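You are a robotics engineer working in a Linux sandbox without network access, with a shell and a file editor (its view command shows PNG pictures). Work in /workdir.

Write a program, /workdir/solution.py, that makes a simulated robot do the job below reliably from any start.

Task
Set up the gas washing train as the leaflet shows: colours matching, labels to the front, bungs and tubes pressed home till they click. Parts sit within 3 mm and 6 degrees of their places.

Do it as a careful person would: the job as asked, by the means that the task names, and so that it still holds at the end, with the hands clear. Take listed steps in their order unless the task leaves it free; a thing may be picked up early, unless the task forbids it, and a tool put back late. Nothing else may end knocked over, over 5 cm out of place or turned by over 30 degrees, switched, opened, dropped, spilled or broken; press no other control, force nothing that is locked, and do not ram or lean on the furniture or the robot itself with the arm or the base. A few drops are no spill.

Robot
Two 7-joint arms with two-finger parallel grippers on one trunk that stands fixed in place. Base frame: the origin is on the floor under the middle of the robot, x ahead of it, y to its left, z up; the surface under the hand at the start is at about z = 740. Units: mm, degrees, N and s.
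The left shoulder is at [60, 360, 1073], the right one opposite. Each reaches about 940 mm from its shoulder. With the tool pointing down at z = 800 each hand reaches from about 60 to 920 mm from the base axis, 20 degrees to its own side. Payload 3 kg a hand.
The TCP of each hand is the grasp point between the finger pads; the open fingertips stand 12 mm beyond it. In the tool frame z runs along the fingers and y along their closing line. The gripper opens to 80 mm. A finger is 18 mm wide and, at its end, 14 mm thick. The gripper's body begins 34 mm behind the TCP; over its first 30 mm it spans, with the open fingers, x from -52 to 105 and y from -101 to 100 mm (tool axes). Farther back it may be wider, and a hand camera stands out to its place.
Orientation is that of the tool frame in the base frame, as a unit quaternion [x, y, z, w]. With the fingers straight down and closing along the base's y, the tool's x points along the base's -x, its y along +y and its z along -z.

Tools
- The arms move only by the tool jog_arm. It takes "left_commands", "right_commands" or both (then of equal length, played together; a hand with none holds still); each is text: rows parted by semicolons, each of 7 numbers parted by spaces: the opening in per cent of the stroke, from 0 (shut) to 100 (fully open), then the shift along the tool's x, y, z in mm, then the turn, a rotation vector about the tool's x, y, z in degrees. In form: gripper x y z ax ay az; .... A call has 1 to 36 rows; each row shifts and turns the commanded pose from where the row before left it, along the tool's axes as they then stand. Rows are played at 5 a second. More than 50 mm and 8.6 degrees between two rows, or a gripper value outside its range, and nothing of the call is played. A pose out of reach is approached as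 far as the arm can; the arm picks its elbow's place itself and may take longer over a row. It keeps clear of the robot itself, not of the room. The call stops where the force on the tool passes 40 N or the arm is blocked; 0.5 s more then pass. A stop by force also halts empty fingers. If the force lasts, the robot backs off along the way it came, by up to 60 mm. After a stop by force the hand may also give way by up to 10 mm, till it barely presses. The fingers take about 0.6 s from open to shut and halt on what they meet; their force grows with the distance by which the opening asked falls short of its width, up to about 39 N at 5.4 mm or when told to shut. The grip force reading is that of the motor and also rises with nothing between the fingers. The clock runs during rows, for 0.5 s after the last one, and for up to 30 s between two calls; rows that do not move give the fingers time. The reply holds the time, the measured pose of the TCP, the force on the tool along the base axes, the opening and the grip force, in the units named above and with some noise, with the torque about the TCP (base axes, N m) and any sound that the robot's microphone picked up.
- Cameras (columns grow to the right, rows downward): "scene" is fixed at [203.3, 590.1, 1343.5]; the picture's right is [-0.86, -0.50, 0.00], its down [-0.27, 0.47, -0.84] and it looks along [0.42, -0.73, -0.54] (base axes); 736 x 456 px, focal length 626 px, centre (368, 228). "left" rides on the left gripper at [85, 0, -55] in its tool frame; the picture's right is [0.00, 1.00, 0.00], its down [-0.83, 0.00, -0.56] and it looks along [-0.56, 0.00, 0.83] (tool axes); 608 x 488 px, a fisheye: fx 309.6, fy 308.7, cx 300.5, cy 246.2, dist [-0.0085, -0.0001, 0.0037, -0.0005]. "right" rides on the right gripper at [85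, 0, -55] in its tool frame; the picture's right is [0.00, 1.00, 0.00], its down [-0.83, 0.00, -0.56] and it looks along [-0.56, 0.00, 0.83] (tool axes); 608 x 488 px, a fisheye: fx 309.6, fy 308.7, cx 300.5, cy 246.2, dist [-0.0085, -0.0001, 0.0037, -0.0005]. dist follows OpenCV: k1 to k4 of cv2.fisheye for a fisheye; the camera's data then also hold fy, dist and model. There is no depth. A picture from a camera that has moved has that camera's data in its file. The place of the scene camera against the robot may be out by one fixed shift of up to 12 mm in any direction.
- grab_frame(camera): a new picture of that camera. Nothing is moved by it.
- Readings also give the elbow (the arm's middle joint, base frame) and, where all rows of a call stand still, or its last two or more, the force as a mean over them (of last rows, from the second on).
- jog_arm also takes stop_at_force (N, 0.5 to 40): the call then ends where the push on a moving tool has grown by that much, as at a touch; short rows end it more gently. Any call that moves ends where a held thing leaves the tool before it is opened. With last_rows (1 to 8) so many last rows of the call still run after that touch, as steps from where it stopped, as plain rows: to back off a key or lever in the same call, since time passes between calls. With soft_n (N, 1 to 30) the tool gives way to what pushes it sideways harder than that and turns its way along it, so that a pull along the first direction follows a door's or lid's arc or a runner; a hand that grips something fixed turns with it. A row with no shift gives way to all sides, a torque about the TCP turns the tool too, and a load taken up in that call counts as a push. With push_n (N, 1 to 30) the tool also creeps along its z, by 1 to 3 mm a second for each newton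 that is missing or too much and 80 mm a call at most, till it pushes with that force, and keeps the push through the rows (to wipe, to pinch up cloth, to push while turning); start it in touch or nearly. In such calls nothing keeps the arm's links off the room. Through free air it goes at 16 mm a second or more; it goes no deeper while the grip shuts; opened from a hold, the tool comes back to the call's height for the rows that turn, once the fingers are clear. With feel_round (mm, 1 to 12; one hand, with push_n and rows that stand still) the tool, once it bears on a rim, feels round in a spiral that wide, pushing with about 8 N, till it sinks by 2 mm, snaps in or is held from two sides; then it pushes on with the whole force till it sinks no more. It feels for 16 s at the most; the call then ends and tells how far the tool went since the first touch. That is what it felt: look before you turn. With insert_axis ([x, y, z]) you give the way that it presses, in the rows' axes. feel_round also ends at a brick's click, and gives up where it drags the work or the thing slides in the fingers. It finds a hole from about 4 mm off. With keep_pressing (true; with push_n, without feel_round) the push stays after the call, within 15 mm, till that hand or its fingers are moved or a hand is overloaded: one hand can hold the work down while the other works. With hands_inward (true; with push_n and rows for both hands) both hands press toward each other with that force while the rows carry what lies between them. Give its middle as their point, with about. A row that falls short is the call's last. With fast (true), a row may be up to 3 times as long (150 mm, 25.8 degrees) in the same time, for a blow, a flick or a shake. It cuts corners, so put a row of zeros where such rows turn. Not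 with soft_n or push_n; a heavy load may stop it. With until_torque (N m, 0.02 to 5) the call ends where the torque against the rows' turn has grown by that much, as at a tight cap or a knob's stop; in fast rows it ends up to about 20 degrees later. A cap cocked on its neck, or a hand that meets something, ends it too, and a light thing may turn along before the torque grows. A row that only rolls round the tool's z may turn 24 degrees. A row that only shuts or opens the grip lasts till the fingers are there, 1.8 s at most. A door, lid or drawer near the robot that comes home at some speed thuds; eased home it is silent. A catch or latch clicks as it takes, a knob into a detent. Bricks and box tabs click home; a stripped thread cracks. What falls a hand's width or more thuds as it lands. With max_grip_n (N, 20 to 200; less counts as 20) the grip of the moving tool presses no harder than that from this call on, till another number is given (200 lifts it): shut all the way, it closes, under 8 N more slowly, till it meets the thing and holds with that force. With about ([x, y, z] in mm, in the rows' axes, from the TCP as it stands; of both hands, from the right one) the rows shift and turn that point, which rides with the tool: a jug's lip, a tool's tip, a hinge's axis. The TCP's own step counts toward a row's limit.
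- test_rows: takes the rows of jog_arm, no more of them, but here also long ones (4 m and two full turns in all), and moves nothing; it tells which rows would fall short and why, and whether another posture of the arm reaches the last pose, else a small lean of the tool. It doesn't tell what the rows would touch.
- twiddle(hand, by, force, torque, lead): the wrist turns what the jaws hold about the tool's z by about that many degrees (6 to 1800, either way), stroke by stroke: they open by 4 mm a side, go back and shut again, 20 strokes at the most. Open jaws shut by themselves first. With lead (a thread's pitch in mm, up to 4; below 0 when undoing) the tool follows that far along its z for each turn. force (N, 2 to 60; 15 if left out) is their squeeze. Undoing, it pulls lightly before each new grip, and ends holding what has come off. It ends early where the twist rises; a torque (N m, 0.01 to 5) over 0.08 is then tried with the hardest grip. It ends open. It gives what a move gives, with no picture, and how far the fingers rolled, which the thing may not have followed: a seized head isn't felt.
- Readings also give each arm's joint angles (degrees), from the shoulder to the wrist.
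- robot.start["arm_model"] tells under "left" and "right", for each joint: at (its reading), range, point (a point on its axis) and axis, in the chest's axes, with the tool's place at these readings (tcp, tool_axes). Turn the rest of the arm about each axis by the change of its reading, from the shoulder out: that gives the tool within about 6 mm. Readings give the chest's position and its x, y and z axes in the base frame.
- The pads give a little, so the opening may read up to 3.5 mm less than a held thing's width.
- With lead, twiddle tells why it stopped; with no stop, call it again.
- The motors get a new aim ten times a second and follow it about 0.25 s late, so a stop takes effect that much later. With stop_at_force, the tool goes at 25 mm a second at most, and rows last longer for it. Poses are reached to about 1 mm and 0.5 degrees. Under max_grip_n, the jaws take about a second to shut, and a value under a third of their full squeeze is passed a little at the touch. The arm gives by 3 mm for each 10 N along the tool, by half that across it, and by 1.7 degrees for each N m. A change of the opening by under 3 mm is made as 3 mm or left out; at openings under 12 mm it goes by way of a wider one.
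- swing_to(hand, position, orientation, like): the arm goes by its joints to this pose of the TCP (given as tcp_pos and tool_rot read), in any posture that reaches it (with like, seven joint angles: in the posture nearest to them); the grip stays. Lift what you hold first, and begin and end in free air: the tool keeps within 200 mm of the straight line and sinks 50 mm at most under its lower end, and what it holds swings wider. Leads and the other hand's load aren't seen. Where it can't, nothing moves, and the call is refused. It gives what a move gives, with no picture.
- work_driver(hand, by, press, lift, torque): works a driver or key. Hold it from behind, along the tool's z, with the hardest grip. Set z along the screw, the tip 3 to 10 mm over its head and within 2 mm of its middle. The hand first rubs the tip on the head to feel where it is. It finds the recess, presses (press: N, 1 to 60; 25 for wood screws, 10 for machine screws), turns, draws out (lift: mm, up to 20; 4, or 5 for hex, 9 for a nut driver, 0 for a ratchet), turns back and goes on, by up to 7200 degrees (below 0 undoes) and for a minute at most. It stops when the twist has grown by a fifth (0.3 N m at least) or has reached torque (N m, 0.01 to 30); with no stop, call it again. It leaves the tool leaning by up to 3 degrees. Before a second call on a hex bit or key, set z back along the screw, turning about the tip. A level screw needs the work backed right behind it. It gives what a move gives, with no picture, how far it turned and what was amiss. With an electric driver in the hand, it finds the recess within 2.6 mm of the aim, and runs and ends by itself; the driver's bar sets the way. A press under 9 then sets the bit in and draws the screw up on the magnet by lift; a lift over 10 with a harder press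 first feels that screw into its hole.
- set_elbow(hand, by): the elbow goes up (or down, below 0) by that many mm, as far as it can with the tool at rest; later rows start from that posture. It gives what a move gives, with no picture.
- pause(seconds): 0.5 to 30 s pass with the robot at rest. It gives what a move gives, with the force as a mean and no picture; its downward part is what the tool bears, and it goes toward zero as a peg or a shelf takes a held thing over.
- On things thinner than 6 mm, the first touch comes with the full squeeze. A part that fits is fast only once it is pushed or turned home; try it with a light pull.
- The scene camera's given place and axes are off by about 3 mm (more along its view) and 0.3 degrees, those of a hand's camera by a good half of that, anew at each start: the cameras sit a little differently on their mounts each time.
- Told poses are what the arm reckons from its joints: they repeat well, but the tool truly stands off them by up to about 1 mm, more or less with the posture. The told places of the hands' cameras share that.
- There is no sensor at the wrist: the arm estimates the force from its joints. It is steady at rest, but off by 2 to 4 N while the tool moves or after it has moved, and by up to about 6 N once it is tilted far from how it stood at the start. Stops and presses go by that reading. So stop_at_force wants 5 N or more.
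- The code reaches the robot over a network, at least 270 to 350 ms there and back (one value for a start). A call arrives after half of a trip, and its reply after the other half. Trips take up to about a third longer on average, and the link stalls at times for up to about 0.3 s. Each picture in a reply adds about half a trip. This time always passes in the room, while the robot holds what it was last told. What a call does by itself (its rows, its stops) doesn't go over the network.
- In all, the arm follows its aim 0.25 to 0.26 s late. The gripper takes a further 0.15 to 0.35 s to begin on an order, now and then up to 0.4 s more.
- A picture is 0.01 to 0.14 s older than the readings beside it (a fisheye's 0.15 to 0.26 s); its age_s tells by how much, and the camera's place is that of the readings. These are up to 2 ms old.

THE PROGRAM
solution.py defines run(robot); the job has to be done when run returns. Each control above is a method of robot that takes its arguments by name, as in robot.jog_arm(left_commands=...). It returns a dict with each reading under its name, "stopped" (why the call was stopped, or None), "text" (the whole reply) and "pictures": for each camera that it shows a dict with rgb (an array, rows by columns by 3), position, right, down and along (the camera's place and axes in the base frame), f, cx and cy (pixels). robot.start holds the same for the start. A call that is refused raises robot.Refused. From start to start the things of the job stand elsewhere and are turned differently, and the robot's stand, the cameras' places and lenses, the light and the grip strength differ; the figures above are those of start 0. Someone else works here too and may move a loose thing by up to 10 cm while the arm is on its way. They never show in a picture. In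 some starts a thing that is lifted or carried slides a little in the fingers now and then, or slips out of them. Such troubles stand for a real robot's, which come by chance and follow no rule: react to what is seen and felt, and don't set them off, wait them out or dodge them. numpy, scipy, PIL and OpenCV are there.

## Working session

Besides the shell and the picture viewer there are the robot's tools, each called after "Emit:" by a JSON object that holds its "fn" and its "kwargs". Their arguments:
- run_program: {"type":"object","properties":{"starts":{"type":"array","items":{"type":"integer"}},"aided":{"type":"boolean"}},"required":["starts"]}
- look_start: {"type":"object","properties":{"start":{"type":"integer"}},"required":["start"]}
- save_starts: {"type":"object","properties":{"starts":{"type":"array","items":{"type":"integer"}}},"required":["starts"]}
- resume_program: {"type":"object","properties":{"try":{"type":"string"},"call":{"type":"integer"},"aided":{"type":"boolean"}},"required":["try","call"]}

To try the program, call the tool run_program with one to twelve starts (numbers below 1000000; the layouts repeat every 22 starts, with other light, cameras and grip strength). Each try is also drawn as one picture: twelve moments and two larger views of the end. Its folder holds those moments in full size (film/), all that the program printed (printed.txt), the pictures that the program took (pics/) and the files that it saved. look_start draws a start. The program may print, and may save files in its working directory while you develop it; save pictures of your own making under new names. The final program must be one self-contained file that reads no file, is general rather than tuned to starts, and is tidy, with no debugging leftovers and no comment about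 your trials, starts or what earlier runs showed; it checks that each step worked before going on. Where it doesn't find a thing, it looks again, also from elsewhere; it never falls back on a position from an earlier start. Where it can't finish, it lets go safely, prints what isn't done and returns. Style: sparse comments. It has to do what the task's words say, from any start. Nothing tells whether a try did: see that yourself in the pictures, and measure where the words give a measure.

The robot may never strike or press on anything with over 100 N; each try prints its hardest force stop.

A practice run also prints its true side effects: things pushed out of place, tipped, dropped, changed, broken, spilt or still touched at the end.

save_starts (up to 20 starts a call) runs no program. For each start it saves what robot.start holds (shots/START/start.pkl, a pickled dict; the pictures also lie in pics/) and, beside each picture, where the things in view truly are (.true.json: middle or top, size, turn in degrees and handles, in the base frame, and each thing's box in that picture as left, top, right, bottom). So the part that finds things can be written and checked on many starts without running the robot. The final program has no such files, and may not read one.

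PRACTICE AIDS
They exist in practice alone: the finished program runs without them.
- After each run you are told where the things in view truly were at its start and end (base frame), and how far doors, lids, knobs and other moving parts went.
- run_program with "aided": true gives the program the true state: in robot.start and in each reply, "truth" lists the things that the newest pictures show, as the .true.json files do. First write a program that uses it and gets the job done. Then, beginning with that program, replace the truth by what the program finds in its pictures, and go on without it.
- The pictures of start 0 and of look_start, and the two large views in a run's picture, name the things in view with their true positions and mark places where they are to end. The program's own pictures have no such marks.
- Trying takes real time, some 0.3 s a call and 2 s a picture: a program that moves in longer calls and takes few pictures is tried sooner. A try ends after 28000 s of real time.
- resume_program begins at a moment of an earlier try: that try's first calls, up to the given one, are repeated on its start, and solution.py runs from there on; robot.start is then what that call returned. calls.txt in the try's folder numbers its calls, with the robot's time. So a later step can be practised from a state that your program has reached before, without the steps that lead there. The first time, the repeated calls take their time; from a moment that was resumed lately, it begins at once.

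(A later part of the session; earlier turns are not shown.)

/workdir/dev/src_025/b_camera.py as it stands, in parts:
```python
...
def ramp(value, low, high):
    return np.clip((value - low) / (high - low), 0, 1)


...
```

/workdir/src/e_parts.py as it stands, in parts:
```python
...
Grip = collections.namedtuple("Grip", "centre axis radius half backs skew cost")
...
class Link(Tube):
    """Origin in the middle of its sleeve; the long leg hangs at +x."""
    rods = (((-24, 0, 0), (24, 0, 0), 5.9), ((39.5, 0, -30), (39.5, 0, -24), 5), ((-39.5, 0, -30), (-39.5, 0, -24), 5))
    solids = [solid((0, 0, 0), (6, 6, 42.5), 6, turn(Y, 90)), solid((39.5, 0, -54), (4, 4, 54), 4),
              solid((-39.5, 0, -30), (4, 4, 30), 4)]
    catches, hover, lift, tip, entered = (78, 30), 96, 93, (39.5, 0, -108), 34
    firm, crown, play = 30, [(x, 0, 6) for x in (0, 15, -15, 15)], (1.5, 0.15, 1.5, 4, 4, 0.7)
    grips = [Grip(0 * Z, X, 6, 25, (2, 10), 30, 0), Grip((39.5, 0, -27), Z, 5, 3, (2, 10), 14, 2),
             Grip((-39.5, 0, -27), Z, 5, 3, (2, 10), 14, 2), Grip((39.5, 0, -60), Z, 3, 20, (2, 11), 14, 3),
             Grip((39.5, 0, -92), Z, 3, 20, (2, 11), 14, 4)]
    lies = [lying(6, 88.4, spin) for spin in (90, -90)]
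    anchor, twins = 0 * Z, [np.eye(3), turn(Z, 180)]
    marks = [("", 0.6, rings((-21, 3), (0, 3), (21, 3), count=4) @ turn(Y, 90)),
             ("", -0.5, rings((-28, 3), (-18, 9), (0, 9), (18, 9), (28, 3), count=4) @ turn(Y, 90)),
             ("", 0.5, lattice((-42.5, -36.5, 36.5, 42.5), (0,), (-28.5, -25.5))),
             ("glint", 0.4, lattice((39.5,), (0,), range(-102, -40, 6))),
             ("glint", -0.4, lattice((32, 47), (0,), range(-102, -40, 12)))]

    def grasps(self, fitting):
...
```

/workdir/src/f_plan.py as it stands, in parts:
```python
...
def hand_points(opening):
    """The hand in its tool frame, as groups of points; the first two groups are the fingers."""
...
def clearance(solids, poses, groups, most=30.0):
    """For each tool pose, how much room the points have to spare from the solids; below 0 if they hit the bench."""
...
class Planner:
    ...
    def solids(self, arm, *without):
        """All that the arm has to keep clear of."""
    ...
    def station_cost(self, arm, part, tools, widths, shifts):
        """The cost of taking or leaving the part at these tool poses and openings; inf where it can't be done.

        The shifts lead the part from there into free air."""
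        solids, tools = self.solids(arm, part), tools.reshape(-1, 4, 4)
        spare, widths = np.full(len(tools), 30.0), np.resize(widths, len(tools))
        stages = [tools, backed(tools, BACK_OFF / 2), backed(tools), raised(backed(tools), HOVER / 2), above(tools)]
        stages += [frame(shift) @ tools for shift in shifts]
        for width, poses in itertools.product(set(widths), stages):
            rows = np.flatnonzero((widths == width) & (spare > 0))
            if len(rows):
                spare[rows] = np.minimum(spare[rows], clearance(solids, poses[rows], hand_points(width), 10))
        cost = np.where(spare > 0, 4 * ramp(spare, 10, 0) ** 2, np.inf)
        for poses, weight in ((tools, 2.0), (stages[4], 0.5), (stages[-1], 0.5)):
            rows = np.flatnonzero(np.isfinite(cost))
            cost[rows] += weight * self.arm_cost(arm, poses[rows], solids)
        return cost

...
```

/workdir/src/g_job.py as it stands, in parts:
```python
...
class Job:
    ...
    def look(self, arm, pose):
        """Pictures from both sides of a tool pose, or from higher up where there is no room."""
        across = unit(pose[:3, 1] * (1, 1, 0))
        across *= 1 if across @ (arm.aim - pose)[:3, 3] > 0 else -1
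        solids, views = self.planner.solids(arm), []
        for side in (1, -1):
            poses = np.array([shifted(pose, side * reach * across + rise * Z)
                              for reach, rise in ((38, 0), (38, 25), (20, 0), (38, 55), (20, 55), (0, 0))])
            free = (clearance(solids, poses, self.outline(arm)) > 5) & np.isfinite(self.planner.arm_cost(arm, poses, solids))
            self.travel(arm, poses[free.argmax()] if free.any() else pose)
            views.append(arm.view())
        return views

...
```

```bash
cd /workdir; export OMP_NUM_THREADS=1 OPENBLAS_NUM_THREADS=1; python3 - <<'P'
def sub(f,a,b,n=1):
    s=open(f).read(); assert s.count(a)>=1,(f,a); open(f,'w').write(s.replace(a,b,n))
E='src/e_parts.py'; F='src/f_plan.py'; G='src/g_job.py'
sub(E,'''    grips = [Grip(0 * Z, X, 6, 25, (2, 10), 30, 0), Grip((39.5, 0, -27), Z, 5, 3, (2, 10), 14, 2),
             Grip((-39.5, 0, -27), Z, 5, 3, (2, 10), 14, 2), Grip((39.5, 0, -60), Z, 3, 20, (2, 11), 14, 3),
             Grip((39.5, 0, -92), Z, 3, 20, (2, 11), 14, 4)]
''','''    grips = [Grip(0 * Z, X, 6, 25, (2, 10), 30, 0)] + [Grip((x, 0, -27), Z, 5, 3, (2, 10), 14, 2) for x in (39.5, -39.5)]
    grips += [Grip((39.5, 0, z), Z, 3, 10, (2, 11), 14, 1 - z / 30) for z in (-50, -63, -76, -89, -100)]
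''')
sub(F,'''                spare[rows] = np.minimum(spare[rows], clearance(solids, poses[rows], hand_points(width), 10))
        cost = np.where(spare > 0, 4 * ramp(spare, 10, 0) ** 2, np.inf)
''','''                fingers, body = hand_points(width)[:2], hand_points(width)[2:]
                spare[rows] = np.min([spare[rows], clearance(solids, poses[rows], fingers, 10),
                                      clearance(solids, poses[rows], body, 10) + daring], 0)
        cost = np.where(spare > 0, 4 * ramp(spare, 10 + daring, 0) ** 2, np.inf)
''')
sub(F,'''        solids, tools = self.solids(arm, part), tools.reshape(-1, 4, 4)
''','''        solids, tools, daring = self.solids(arm, part), tools.reshape(-1, 4, 4), 4.5 * part.fallen
''')
sub(G,"(38, 55), (20, 55), (0, 0))","(38, 55), (20, 55), (30, 95), (0, 0))")
P
python3 dev/t41.py link > /tmp/a1 2>&1 & python3 dev/t41.py drying bottle > /tmp/a2 2>&1; wait; cat /tmp/a1 /tmp/a2 | sed -E 's/[0-9.]+ [0-9.]+ d\[.*\] //' | cut -c1-220
```

```text
69 blue lin l88  l88   up+1 | L3 w12 -179/0>-120/0 l88 | L3 w10 -30/34>-180/27 FIT t6
69 yellow l l139 l140  up-1 **none t10
70 blue lin l88  l88   up-1 | L6 w10 -131/34>0/27 FIT t1
70 yellow l l90  l88   up-1 | L7 w10 10/7>-180/7 l88 | L4 w10 0/34>0/27 FIT t13
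71 blue lin l88  l88   up-1 | L5 w10 -118/34>0/27 FIT t2
73 blue lin l88  l88   up+1 | L3 w10 9/34>-180/27 FIT t3
73 yellow l l150 l149  up-1 **none t8
76 blue lin l88  l88   up-1 | L6 w10 -109/34>0/27 FIT t4
76 yellow l l88  l88   up-1 | L8 w10 -145/7>-38/7 l88 | L4 w10 -30/34>0/27 FIT t6
78 blue lin l88  l88   up-1 | L5 w10 -86/34>0/27 FIT t4
78 yellow l l91  l88   up-1 | L5 w10 -86/34>0/27 FIT t4
65 blue lin l145 l144  up-1 **none t7
69 drying t l90  l83   up+0 **none t3
70 drying t l90  l90   up-0 **none t2
71 drying t l90  l90   up+0 **none t2
73 drying t l90  l90   up+0 **none t1
76 drying t l92  l94   up+0 | R6 w33 179/11>-38/7 l90 | R5 w18 0/45>150/45 FIT t9
78 drying t l90  l90   up+0 **none t3
65 drying t l96  l81   up+0 **none t2
66 yellow b l0   l90   up+1 **none t1
68 yellow b l0   l90   up+0 | L6 w43 94/36>158/55 l0 | R3 w50 -120/0>0/0 FIT t8
72 blue bot l0   l89   up+0 | R5 w43 90/28>-138/61 l0 | L3 w50 120/0>0/0 FIT t3
75 yellow b l90  l90   up+0 | L8 w43 83/36>142/55 l0 | R3 w50 60/0>0/0 FIT t3
77 yellow b l90  l90   up-1 | L9 w43 57/29>168/61 l0 | L3 w50 180/0>0/0 FIT t4
79 yellow b l90  l90   up-1 | R7 w43 119/36>-128/55 l0 | L3 w50 -120/0>0/0 FIT t3
51 yellow b l90  l90   up+0 | L16 w43 -36/14>143/14 l90 | R6 w43 153/36>-112/55 l0 | L3 w50 150/0>0/0 FIT t5
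58 yellow b l90  l90   up+0 | L7 w43 89/35>120/55 l0 | R3 w50 30/0>-0/0 FIT t4
62 yellow b l90  l90   up+0 | L7 w43 108/36>128/55 l0 | R3 w50 30/0>0/0 FIT t4
```

```bash
cd /workdir && ls && wc -l src/*.py && ls dev && cat build
```

```text
__pycache__
build
dev
lg
ov
pics
resume
runs
shots
solution.py
src
start0
view
   112 src/a_base.py
   260 src/b_camera.py
   221 src/c_arm.py
   139 src/d_find.py
   562 src/e_parts.py
   347 src/f_plan.py
   391 src/g_job.py
  2032 total
cache
cam.py
collect.py
drop.py
e1.py
e2.py
e3.py
e4.py
e5.py
e6.py
e7.py
fall.py
hook.py
lib0.py
map.py
mont.py
ov.py
pad1.npy
pad2.npy
padmean.py
pr.py
rp.py
src_024
src_025
st.py
stop.py
sv.py
t1.py
t10.py
t11.py
t12.py
t13.py
t14.py
t15.py
t16.py
t17.py
t18.py
t19.py
t2.py
t20.py
t21.py
t22.py
t23.py
t24.py
t25.py
t26.py
t27.py
t28.py
t3.py
t30.py
t31.py
t4.py
t40.py
t41.py
t42.py
t43.py
t5.py
t6.py
t7.py
t8.py
t9.py
vis0.py
x1.py
#!/bin/bash
cd /workdir
cat src/*.py > solution.py
for f in "$@"; do cat $f >> solution.py; done
python3 -m py_compile solution.py && wc -l solution.py
```

```bash
cd /workdir && cat src/a_base.py src/b_camera.py src/c_arm.py
```

```text
"""Sets up the gas washing train: bottles, bungs, link tubes, thistle funnel, drying tube."""
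import collections
import contextlib
import copy
import functools
import itertools

import cv2
import numpy as np
from scipy import ndimage
from scipy.optimize import least_squares, linear_sum_assignment
from scipy.spatial.transform import Rotation

HANDS = ("left", "right")
COLOURS = ("red", "blue", "yellow")
TABLE = 740.0
X, Y, Z = np.eye(3)


def unit(v):
    return v / np.maximum(np.linalg.norm(v, axis=-1, keepdims=True), 1e-9)


def wrap(angle, period=360.0):
    return (angle + period / 2) % period - period / 2


def heading(angle):
    return np.array([np.cos(np.radians(angle)), np.sin(np.radians(angle)), 0.0])


def bearing(v):
    return float(np.degrees(np.arctan2(v[1], v[0])))


def turn(axis, angle):
    return Rotation.from_rotvec(np.radians(angle) * np.asarray(axis, float)).as_matrix()


def rotvec(matrix):
    return np.degrees(Rotation.from_matrix(matrix).as_rotvec())


def frame(position=(0, 0, 0), rotation=np.eye(3)):
    pose = np.eye(4)
    pose[:3, :3], pose[:3, 3] = rotation, position
    return pose


def frames(positions, rotations):
    poses = np.tile(np.eye(4), (len(positions), 1, 1))
    poses[:, :3, :3], poses[:, :3, 3] = rotations.as_matrix(), positions
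    return poses


def upright(x, y, z, yaw):
    return frame((x, y, z), turn(Z, yaw))


def inverse(pose):
    return frame(-pose[:3, :3].T @ pose[:3, 3], pose[:3, :3].T)


def apply(pose, points):
    return np.asarray(points, float) @ pose[:3, :3].T + pose[:3, 3]


def carried(poses, points):
    """The points at each of the poses."""
    return points @ poses[:, :3, :3].transpose(0, 2, 1) + poses[:, None, :3, 3]


def shifted(pose, offset):
    return frame(pose[:3, 3] + offset, pose[:3, :3])


def raised(poses, height):
    poses = np.array(poses)
    poses[..., 2, 3] += height
    return poses


def nudged(pose, x):
    """The pose moved by x[:3] and turned by the rotation vector x[3:], in its own axes."""
    return pose @ frame(x[:3], Rotation.from_rotvec(np.radians(x[3:6])).as_matrix())


def gap(a, b):
    """Distance and angle between two poses."""
    return np.linalg.norm(a[:3, 3] - b[:3, 3]), np.linalg.norm(rotvec(a[:3, :3].T @ b[:3, :3]))


def lean(pose):
    return float(np.degrees(np.arccos(np.clip(pose[2, 2], -1, 1))))


def plate(points, half_x, half_y, corner=0.0):
    """Signed distance in the plane from a rectangle with round corners."""
    x, y = np.abs(points[..., 0]) - half_x + corner, np.abs(points[..., 1]) - half_y + corner
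    return np.hypot(np.maximum(x, 0), np.maximum(y, 0)) + np.minimum(np.maximum(x, y), 0) - corner


def solid(centre, half, corner=0.0, rotation=np.eye(3)):
    """A box whose upright edges are rounded: a cylinder, if they are rounded all the way."""
    return frame(centre, rotation), np.array(half, float), corner


def distance(shape, points):
    pose, half, corner = shape
    local = (points - pose[:3, 3]) @ pose[:3, :3]
    flat, high = plate(local, half[0], half[1], corner), np.abs(local[..., 2]) - half[2]
    return np.hypot(np.maximum(flat, 0), np.maximum(high, 0)) + np.minimum(np.maximum(flat, high), 0)


# ---------------------------------------------------------------- pictures

DOWN = np.diag([-1.0, 1.0, -1.0])
MOUNT = frame((85, 0, -55), turn(Y, -34.18) @ np.array([Y, -X, Z]).T)
STRENGTHS = {"redness": (1, -1, 0), "blueness": (-1, 0, 1), "yellowness": (0.5, 0.5, -1), "warmth": (1, 0, -1),
             "red fill": (0, -1, 0), "blue fill": (-1, 0, 0), "yellow fill": (0, 0, -1), "white fill": (0, 0, 1)}
TINTS = {"red tint": (1, 0.4), "blue tint": (-0.5, 0.5), "yellow tint": (0, -1), "white tint": (-0.5, 0.5)}
TABLE_RGB = np.array([94.0, 111.0, 106.0])


def sample(image, pixels):
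    flat = np.asarray(pixels, np.float32).reshape(-1, 2)
    flat = np.pad(flat, ((0, -len(flat) % 256), (0, 0))).reshape(-1, 256, 2)
    values = cv2.remap(image, flat, None, cv2.INTER_LINEAR, borderMode=cv2.BORDER_REPLICATE)
    values = values.reshape((-1,) + image.shape[2:])[:int(np.prod(pixels.shape[:-1]))]
    return values.reshape(pixels.shape[:-1] + image.shape[2:])


def white_balance(pictures):
    """Gains that give the bench, which fills most of these pictures, its usual tint."""
    bench = np.median(np.concatenate([p["rgb"][30:330, 120:480].reshape(-1, 3) for p in pictures]), 0)
    return TABLE_RGB / bench


class View:
    """A hand camera's picture with the camera's pose."""

    def __init__(self, picture, pose, opening=80.0, balance=np.ones(3), hand=None, mount=MOUNT):
        self.rgb = (picture["rgb"] * balance).astype(np.float32)
        self.pose, self.eye, self.opening, self.hand = pose, pose[:3, 3], opening, hand
        self.focal = np.array([picture["f"], picture["fy"]])
        self.centre = np.array([picture["cx"], picture["cy"]]) - 0.5
        self.dist = np.asarray(picture["dist"], float)
        self.free = self.free_mask(inverse(mount))
        self.channels = {}

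    def stretch(self, angle):
        k, a = self.dist, angle * angle
        return 1 + a * (k[0] + a * (k[1] + a * (k[2] + a * k[3])))

    def pixels(self, d):
        r = np.hypot(d[..., 0], d[..., 1]) + 1e-9
        angle = np.minimum(np.arctan2(r, d[..., 2]), 1.6)
        return self.centre + self.focal * d[..., :2] * (angle * self.stretch(angle) / r)[..., None]

    def project(self, points):
        return self.pixels((np.asarray(points, float) - self.eye) @ self.pose[:3, :3])

    def rays(self, pixels):
        xy = (np.asarray(pixels, float) - self.centre) / self.focal
        r = np.linalg.norm(xy, axis=-1, keepdims=True) + 1e-9
        angle = r / self.stretch(r / self.stretch(r))
        return np.concatenate([xy / r * np.sin(angle), np.cos(angle)], -1) @ self.pose[:3, :3].T

    def on_level(self, pixels, z):
        d = self.rays(pixels)
        return self.eye + d * ((z - self.eye[2]) / np.minimum(d[..., 2], -1e-3))[..., None]

    def free_mask(self, to_camera):
        """The pixels that show the room and not the gripper or the lens's dark corners."""
        h, w = self.rgb.shape[:2]
        mask = np.zeros((h, w), np.uint8)
        cv2.circle(mask, tuple(int(c) for c in self.centre), 318, 1, -1)
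        edge = [(19, y, -31) for y in np.linspace(-130, 130, 15)]
        body = np.vstack([self.pixels(apply(to_camera, edge)), [(w, h), (0, h)]])
        cv2.fillPoly(mask, [body.astype(np.int32)], 0)
        for side in (-1, 1):
            for rings in (((-1, 15.5, 12.5), (-1, 16, -7)), ((7, 16, -5), (14, 29, -24), (5, 29, -36))):
                corners = [(x, side * (self.opening / 2 + y), z)
                           for *ys, z in rings for y in ys for x in (-10.5, 10.5)]
                hull = cv2.convexHull(self.pixels(apply(to_camera, corners)).astype(np.int32))
                cv2.fillConvexPoly(mask, hull, 0)
        mask[[0, 1, -2, -1]] = 0
        mask[:, [0, 1, -2, -1]] = 0
        return mask.astype(np.float32)

    def moved(self, pose):
        """The same picture with the camera's pose given in other axes."""
        view = copy.copy(self)
        view.pose, view.eye = pose, pose[:3, 3]
        return view

    def without(self, solids):
        """The same picture with these solids masked out."""
        view = copy.copy(self)
        view.free = self.free.copy()
        for pose, half, corner in solids:
            rim = np.array([np.clip((half[0] + 2) * heading(a) * (1 if corner == half[0] else 2), -half - 2, half + 2)
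                            for a in range(0, 360, 15)])
            points = apply(pose, np.vstack([rim + z * (half[2] + 1) * Z for z in np.linspace(-1, 1, 5)]))
            cv2.fillConvexPoly(view.free, cv2.convexHull(self.project(points).astype(np.int32)), 0)
        return view

    def shows(self, pixels):
        return sample(self.free, pixels) > 0.99

    def __getitem__(self, name):
        """A channel of the picture: brightness, or how much each pixel has of a colour (0 to 1)."""
        if name not in self.channels:
            self.channels[name] = channel(self.rgb, name).astype(np.float32)
        return self.channels[name]

    def warp(self, name, points):
        """A channel's values at points of the room, and which of these points are in view."""
        pixels = self.project(points)
        return sample(self.rgb if name == "rgb" else self[name], pixels), self.shows(pixels)


def ramp(value, low, high):
    return np.clip((value - low) / (high - low), 0, 1)


def channel(rgb, name):
    """Brightness, the strength of a colour (for edges), or how surely a pixel is of a colour (0 to 1)."""
    if name == "light":
        return np.log(rgb.mean(2) + 12)
    if name == "pallor":
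        return np.log(rgb[..., 2] + 12)
    if name == "whiteness":
        return np.log(rgb.min(2) + 12)
    if name == "dark":
        light = cv2.GaussianBlur(channel(rgb, "light"), (0, 0), 0.7)
        return ramp(cv2.morphologyEx(light, cv2.MORPH_BLACKHAT, np.ones((15, 15))), 0.08, 0.45)
    if name == "glint":
        pallor = cv2.GaussianBlur(channel(rgb, "pallor"), (0, 0), 1.0)
        return ramp(cv2.morphologyEx(pallor, cv2.MORPH_TOPHAT, np.ones((13, 13))), 0.03, 0.2)
    if name in STRENGTHS:
        return rgb @ np.float32(STRENGTHS[name]) / 100
    red, green, blue = np.moveaxis(np.log(cv2.GaussianBlur(rgb, (0, 0), 0.7) + 6), 2, 0)
    r, b = red - green, blue - green
    if name in TINTS:
        return TINTS[name][0] * r + TINTS[name][1] * b
    if name == "red":
        return ramp(r - 0.7 * np.abs(b), 0.05, 0.6)
    if name == "blue":
        return ramp(np.minimum(b, -r), 0.06, 0.42)
    if name == "yellow":
        return ramp(-b - 1.5 * np.abs(r - 0.1), 0.22, 0.65)
    if name == "wood":
        return ramp(r, 0.0, 0.12) * ramp(-b, 0.05, 0.18) * ramp(-b - 1.5 * r, 0.45, 0.3) * ramp(r + b, 0.3, 0.15)
    if name == "white":
        return ramp(np.hypot(r - 0.02, b + 0.02), 0.24, 0.1)
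    if name == "bench":
        return ramp(np.abs(r + 0.2), 0.14, 0.09) * ramp(np.abs(b + 0.03), 0.2, 0.13)
    bench = channel(rgb, "bench") > 0.5
    if name == "foreign":
        return ramp(np.hypot(r - np.median(r[bench]), 0.3 * (b - np.median(b[bench]))), 0.015, 0.085)
    if name == "pale":
        return channel(rgb, "white") * ramp(blue - np.median(blue[bench]), -0.1, 0.35)
    raise KeyError(name)


def floor_grid(xs, ys, z):
    return np.stack(np.broadcast_arrays(np.asarray(xs)[:, None], np.asarray(ys)[None, :], z), -1)


# ---------------------------------------------------------------- fitting outlines to edges

def segment(a, b, outward, count, trim=0.12):
    """Points along an edge, its direction, and the direction toward the brighter side."""
    a, b = np.asarray(a, float), np.asarray(b, float)
    points = a + np.linspace(trim, 1 - trim, count)[:, None] * (b - a)
    return np.stack([points, np.tile(unit(b - a), (count, 1)), np.tile(outward, (count, 1))])


def circle(centre, radius, sign, count, start=0.0, end=360.0):
    a = np.radians(np.linspace(start, end, count, endpoint=False) + (end - start) / count / 2)
    radial = np.stack([np.cos(a), np.sin(a), 0 * a], 1)
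    return np.stack([np.asarray(centre) + radius * radial, np.cross(Z, radial), sign * radial])


def bore(centre, eye, count=14):
    """The dark part of a chamfered hole in a level face as seen from the eye, darker inside."""
    outline = circle((0, 0, 0), 3.05, 1, count)
    points = outline[0] + 0.8 * (eye - centre) / (eye - centre)[2] * (1, 1, 0)
    outline[0] = centre + points * np.minimum(4.2 / np.linalg.norm(points, axis=1, keepdims=True), 1)
    return outline


def rod_outline(a, b, radius_a, radius_b, eye, count=6):
    """The silhouette of a round rod as seen from the eye, brighter inside."""
    axis = unit(b - a)
    side = unit(np.cross(axis, eye - a))
    toward = np.cross(side, axis)
    graze = np.arccos(np.clip(radius_a / ((eye - a) @ toward), 0, 0.99))
    lines = [segment(a + radius_a * n, b + radius_b * n, -n, count)
             for n in (np.cos(graze) * toward + k * np.sin(graze) * side for k in (-1, 1))]
    for end, radius, out in ((a, radius_a, -axis), (b, radius_b, axis)):
        sweep = np.linspace(-0.8, 0.8, count)[:, None]
        angle = np.pi - sweep * (np.pi - graze) if (eye - end) @ out > 0 else sweep * graze
        radial = np.cos(angle) * toward + np.sin(angle) * side
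        lines.append(np.stack([end + radius * radial, np.cross(axis, radial), -unit(radial + out)]))
    return np.concatenate(lines, 1)


def placed(outline, pose):
    return np.stack([apply(pose, outline[0]), outline[1] @ pose[:3, :3].T, outline[2] @ pose[:3, :3].T])


def find_edges(view, name, outline, reach, floor, masked=True):
    """For each outline point, the strongest rise of a channel across it, within reach pixels."""
    points, tangent, outward = outline
    at = view.project(points)
    along = unit(view.project(points + 0.2 * tangent) - at)
    normal = np.stack([-along[:, 1], along[:, 0]], 1)
    normal *= np.sign(((view.project(points + 0.2 * outward) - at) * normal).sum(1))[:, None]
    steps = np.arange(-reach - 1, reach + 1.01, 0.5)
    line = at[:, None] + steps[None, :, None] * normal[:, None]
    profile = sum(sample(view[name], line + w * along[:, None]) for w in (-1, 0, 1)) / 3
    slope = 2 * ndimage.gaussian_filter1d(profile, 1.6, axis=1, order=1)
    best = (slope * np.exp(-0.35 * (steps / reach) ** 2))[:, 2:-2].argmax(1) + 2
    low, peak, high = (slope[np.arange(len(at)), best + k] for k in (-1, 0, 1))
    offset = steps[best] + 0.5 * np.clip(0.5 * (low - high) / np.minimum(low - 2 * peak + high, -1e-9), -1, 1)
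    seen = (view.shows(at) if masked else np.ones(len(at), bool)) & np.isfinite(floor)
    good = seen & (peak > floor) & (peak >= 0.97 * np.maximum(low, high))
    return at + offset[:, None] * normal, normal, good, seen


def fit_outline(views, outlines, start, spread, reaches=(8, 4, 2)):
    """Adjusts the numbers x till outlines(x, view), a list of (channel, floor, outline), lie on edges.

    Returns x and the share of the points in view that ended on an edge."""
    def forgive_strays(z):
        on_edge = np.arange(len(z)) < len(z) - len(start)
        return np.where(on_edge, [np.log1p(z), 1 / (1 + z), -1 / (1 + z) ** 2], [z, 1 + 0 * z, 0 * z])

    x, share = np.array(start, float), 0.0
    for reach in reaches:
        found = [[find_edges(v, name, outline, reach, floor, v.hand is not None)
                  for name, floor, outline in outlines(x, v)] for v in views]

        def misfit(x):
            parts = [((view.project(outline[0][good]) - at[good]) * normal[good]).sum(1)
                     for view, edges in zip(views, found)
                     for (_, _, outline), (at, normal, good, _) in zip(outlines(x, view), edges)]
            return np.concatenate(parts + [0.3 * (x - start) / spread])

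        result = least_squares(misfit, x, loss=forgive_strays, f_scale=max(0.4, reach / 5), max_nfev=12)
        seen = sum(edge[3].sum() for edges in found for edge in edges)
        x, share = result.x, (np.abs(result.fun[:-len(x)]) < 0.9).sum() / max(seen, 12)
    return x, share


def calibrate_mount(pictures, opening):
    """The camera's true place on the gripper, from where the black finger pads lie in its pictures."""
    a, b, c, d, e, f = np.array([(8.8, 9.12, 9.72), (8.8, -0.8, 9.39), (8.8, 9.4, -5.43), (8.8, 8.1, -5.83),
                                 (-8.8, 8.42, -5.44), (-8.8, 0.1, -5.47)]) + opening / 2 * Y
    pad = np.concatenate([segment(a, b, Z, 8, 0.15), segment(a, c, Y, 12, 0.15),
                          segment(d, e, Y, 12, 0.15), segment(e, f, -X, 6, 0.15)], 1)
    pads = np.concatenate([pad, pad * (1, -1, 1)], 1)

    def mount(x):
        return nudged(MOUNT, (x[0], x[1], x[2], 0, 0, x[3]))

    x, share = fit_outline([View(p, MOUNT) for p in pictures],
                           lambda x, _: [("light", 0.04, placed(pads, MOUNT @ inverse(mount(x))))],
                           np.zeros(4), np.array([5, 5, 5, 0.3]), (14, 8, 4, 2))
    return mount(x) if share > 0.6 else MOUNT


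# ---------------------------------------------------------------- arms

def tool_rotation(yaw, tilt=(0.0, 0.0, 0.0)):
    """Fingers down, turned by yaw about the vertical, then tilted by a level rotation vector."""
    return Rotation.from_rotvec(np.radians(tilt)).as_matrix() @ turn(Z, yaw) @ DOWN


def yaw_and_tilt(rotation):
    axis = np.cross(-Z, rotation[:, 2])
    tilt = unit(axis) * np.degrees(np.arctan2(np.linalg.norm(axis), -rotation[2, 2]))
    return bearing(Rotation.from_rotvec(-np.radians(tilt)).as_matrix() @ -rotation[:, 0]), tilt


def between(a, b, step, laps=0):
    """Poses from a (left out) to b, no farther apart than step, with laps extra whole turns of the wrist."""
    (yaw0, tilt0), (yaw1, tilt1) = yaw_and_tilt(a[:3, :3]), yaw_and_tilt(b[:3, :3])
    spin, shift = wrap(yaw1 - yaw0) + 360 * laps, b[:3, 3] - a[:3, 3]
    count = int(np.ceil(max(np.linalg.norm(shift) / step, (abs(spin) + np.linalg.norm(tilt1 - tilt0)) / 8.0, 1)))
    return [frame(a[:3, 3] + s * shift, tool_rotation(yaw0 + s * spin, tilt0 + s * (tilt1 - tilt0)))
            for s in np.arange(1, count + 1) / count]


def through(corners, step):
    return [pose for a, b in zip(corners, corners[1:]) for pose in between(a, b, step)]


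class Kinematics:
    def __init__(self, model, chest):
        self.zero = np.array(model["at"])
        self.low, self.high = (np.array(model["range"]) + (5, -5)).T
        self.low[[3, 5]] = 30, 6  # a straight elbow or wrist is singular
        self.points = apply(chest, model["point"])
        self.axes = unit(np.array(model["axis"]) @ chest[:3, :3].T)
        self.tool = chest @ frame(model["tcp"], Rotation.from_matrix(np.array(model["tool_axes"]).T).as_matrix())
        self.shoulder = self.points[0]

    def forward(self, q):
        """Tool poses, joint points and joint axes for rows of joint angles."""
        change = np.radians(q - self.zero)
        rotation, origin = np.tile(np.eye(3), (len(q), 1, 1)), np.zeros((len(q), 3))
        points, axes = np.empty((2, len(q), 7, 3))
        for j, (point, axis) in enumerate(zip(self.points, self.axes)):
            points[:, j], axes[:, j] = origin + rotation @ point, rotation @ axis
            k, a = np.cross(np.eye(3), axis), change[:, j, None, None]
            rotation = rotation @ (np.eye(3) + np.sin(a) * k + (1 - np.cos(a)) * (k @ k))
            origin = points[:, j] - rotation @ point
        poses = np.tile(np.eye(4), (len(q), 1, 1))
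        poses[:, :3, :3], poses[:, :3, 3] = rotation @ self.tool[:3, :3], origin + rotation @ self.tool[:3, 3]
        return poses, points, axes

    def seeds(self, poses):
        wrist = poses[:, :3, 3] - 200 * poses[:, :3, 2] - self.shoulder
        q = np.tile([0.0, 25, 0, 105, 0, 50, 0], (len(poses), 1))
        q[:, 0] = np.degrees(np.arctan2(wrist[:, 1], wrist[:, 0])) * self.axes[0, 2]
        now = self.forward(q)[0]
        left = np.einsum("nji,njk->nik", now[:, :3, :3], poses[:, :3, :3])
        spin = np.degrees(np.arctan2(left[:, 1, 0] - left[:, 0, 1], left[:, 0, 0] + left[:, 1, 1]))
        middle = (self.low[6] + self.high[6]) / 2
        q[:, 6] = middle + wrap(spin * np.sign(self.axes[6] @ self.tool[:3, 2]) - middle)
        return q

    def step(self, poses, q, wish):
        """Joint angles nearer to the poses by the least change from the wished one, and how far off q was."""
        now, points, axes = self.forward(q)
        spin = Rotation.from_matrix(poses[:, :3, :3] @ now[:, :3, :3].transpose(0, 2, 1)).as_rotvec()
        error = np.hstack([(poses[:, :3, 3] - now[:, :3, 3]) / 300, spin])
        jac = np.concatenate([np.cross(axes, now[:, None, :3, 3] - points) / 300, axes], 2).transpose(0, 2, 1)
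        need = error - np.einsum("nij,nj->ni", jac, wish)
        gram = jac @ jac.transpose(0, 2, 1) + 1e-3 * np.eye(6)
        move = wish + np.einsum("nij,ni->nj", jac, np.linalg.solve(gram, need[..., None])[..., 0])
        move /= np.maximum(np.abs(move).max(1, keepdims=True) / 0.35, 1)
        return np.clip(q + np.degrees(move), self.low, self.high), np.linalg.norm(error, axis=1)

    def solve(self, poses, q=None, rounds=22):
        """Joint angles with the elbow up for each pose, and how awkward they are (inf: out of reach)."""
        poses = np.asarray(poses)
        q = self.seeds(poses) if q is None else np.array(q, float)
        for k in range(rounds):
            q, error = self.step(poses, q, np.radians(q) * (0, 0, -0.3, 0, 0, 0, 0) * (k < rounds - 4))
        margin = np.minimum(q - self.low, self.high - q)
        cost = (ramp(margin, np.array([15, 15, 15, 22, 15, 18, 12]), 0) ** 2).sum(1) + (q[:, 4] / 90) ** 2
        return q, np.where(error < 0.004, cost, np.inf)

    def follow(self, q, path):
        """The joint angles along a path if the elbow is kept up; None if the arm can't follow it."""
        rows = [np.array(q, float)]
        for pose in path[1::2] + path[-1:]:
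            q, cost = self.solve([pose], rows[-1:], 8)
            if not np.isfinite(cost[0]):
                return None
            rows.append(q[0])
        return np.array(rows)

    def drift(self, q, path):
        """The joint angles along a path as the arm picks them itself, and how far they swing the elbow sideways."""
        rows = [np.array([q], float)]
        for pose in path:
            rows.append(self.step(pose[None], rows[-1], np.zeros((1, 7)))[0])
        points = self.forward(np.vstack(rows))[1] - self.shoulder
        return np.vstack(rows), np.abs((points[:, 3] * unit(np.cross(Z, points[:, 4]))).sum(1))


class Arm:
    def __init__(self, robot, name, readings):
        self.robot, self.name, self.readings = robot, name, readings
        self.side = 1 if name == "left" else -1
        start = robot.start
        self.kinematics = Kinematics(start["arm_model"][name],
                                     frame(start["chest position"], np.array(start["chest axes"]).T))
        self.aim = self.pose
        self.opening = 80.0 if self.width > 78 else self.width
        self.mount, self.balance, self.offsets = MOUNT, np.ones(3), []
        self.heard = ""

    @property
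    def pose(self):
        rotation = Rotation.from_quat(self.readings[self.name + "_tool_rot"]).as_matrix()
        return frame(self.readings[self.name + "_tcp_pos"], rotation)

    @property
    def width(self):
        return self.readings[self.name + "_width"]

    @property
    def joints(self):
        return np.array(self.readings[self.name + "_joint angles"])

    @property
    def force(self):
        return np.array(self.readings[self.name + "_contact_force"])

    def note(self, reply):
        self.readings.update(reply)
        self.heard += " " + str(reply.get("heard") or "")
        return reply.get("stopped")

    def play(self, path, **options):
        """Moves through the poses, one a row. Returns why the move was stopped, or None."""
        for first in range(0, len(path), 36):
            rows, poses = [], [self.aim] + path[first:first + 36]
            for a, b in zip(poses, poses[1:]):
                step = inverse(a) @ b
                values = [self.opening / 0.8, *step[:3, 3], *rotvec(step[:3, :3])]
                rows.append(" ".join(f"{v:.3f}" for v in values))
            try:
                stopped = self.note(self.robot.jog_arm(**{self.name + "_commands": ";".join(rows)}, **options))
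            except self.robot.Refused as refusal:
                return str(refusal)
            self.track(poses, stopped or "push_n" in options)
            if stopped:
                return stopped
        return None

    def track(self, poses, cut_short):
        """Keeps the estimate of the commanded pose, from which the next rows start, in step with the arm."""
        now, aim = self.pose, poses[-1]
        distance, angle = gap(now, aim)
        if cut_short or distance > 3 or angle > 1.5:
            nearest = min(poses, key=lambda pose: sum(gap(pose, now)))
            self.aim = frame(now[:3, 3], (nearest if gap(nearest, now)[1] < 1 else now)[:3, :3])
        elif gap(poses[0], aim)[0] > 1:
            error = inverse(aim) @ now
            self.aim = nudged(aim, np.r_[0.4 * error[:3, 3], 0.15 * rotvec(error[:3, :3])])
        else:
            self.aim = aim

    def sweep(self, path, room):
        """Plays a path through free air, raising the elbow again where it drifts aside or runs out of room."""
        while path:
            q, sway = self.kinematics.drift(self.joints, path)
            astray = (sway > 70) | ((sway > 12) & (room(q) < 0))
            count = min(max(np.argmax(np.r_[astray[1:], True]), 3), len(path))
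            stopped = self.play(path[:count])
            if stopped:
                return stopped
            path = path[count:]
            if path or astray[count] or sway[count] > 45:
                self.raise_elbow()
        return None

    def raise_elbow(self):
        q, cost = self.kinematics.solve([self.aim], [self.joints])
        if np.isfinite(cost[0]):
            with contextlib.suppress(self.robot.Refused):
                self.note(self.robot.swing_to(hand=self.name, position=self.aim[:3, 3].tolist(), like=q[0].tolist(),
                                              orientation=Rotation.from_matrix(self.aim[:3, :3]).as_quat().tolist()))

    def move(self, pose, step=35.0, **options):
        return self.play(between(self.aim, pose, step), **options)

    def settle(self, pose, point):
        """Takes out most of what is left of the error at a point of the tool's frame."""
        miss = apply(pose, point) - apply(self.pose, point)
        if np.linalg.norm(miss) > 0.6:
            self.play([shifted(self.aim, 0.7 * miss)])

    def rest(self, rows=3, **options):
        return self.play([self.aim] * rows, **options)

    def grip(self, opening, **options):
        was_holding = self.opening == 0
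        self.opening = float(np.clip(opening, 0, 80))
        self.rest(3, **options)
        if was_holding and gap(self.aim, self.pose)[0] > 1:
            self.aim = frame(self.pose[:3, 3], self.aim[:3, :3])

    def picture(self):
        picture = self.robot.grab_frame(camera=self.name)["pictures"][self.name]
        u, _, vt = np.linalg.svd(np.array([picture["right"], picture["down"], picture["along"]], float).T)
        tool = frame(picture["position"], u @ vt) @ inverse(MOUNT)
        self.offsets.append(np.r_[(self.pose - tool)[:3, 3], rotvec(self.pose[:3, :3] @ tool[:3, :3].T)])
        return dict(picture, tool=tool)

    def view(self, picture=None):
        """A view whose pose agrees with the arm's readings, which stand off the pictures' data by a steady bit."""
        picture = picture or self.picture()
        offset, tool = np.median(self.offsets, 0), picture["tool"]
        tool = frame(tool[:3, 3] + offset[:3], Rotation.from_rotvec(np.radians(offset[3:])).as_matrix() @ tool[:3, :3])
        return View(picture, tool @ self.mount, self.width, self.balance, self.name, self.mount)
```

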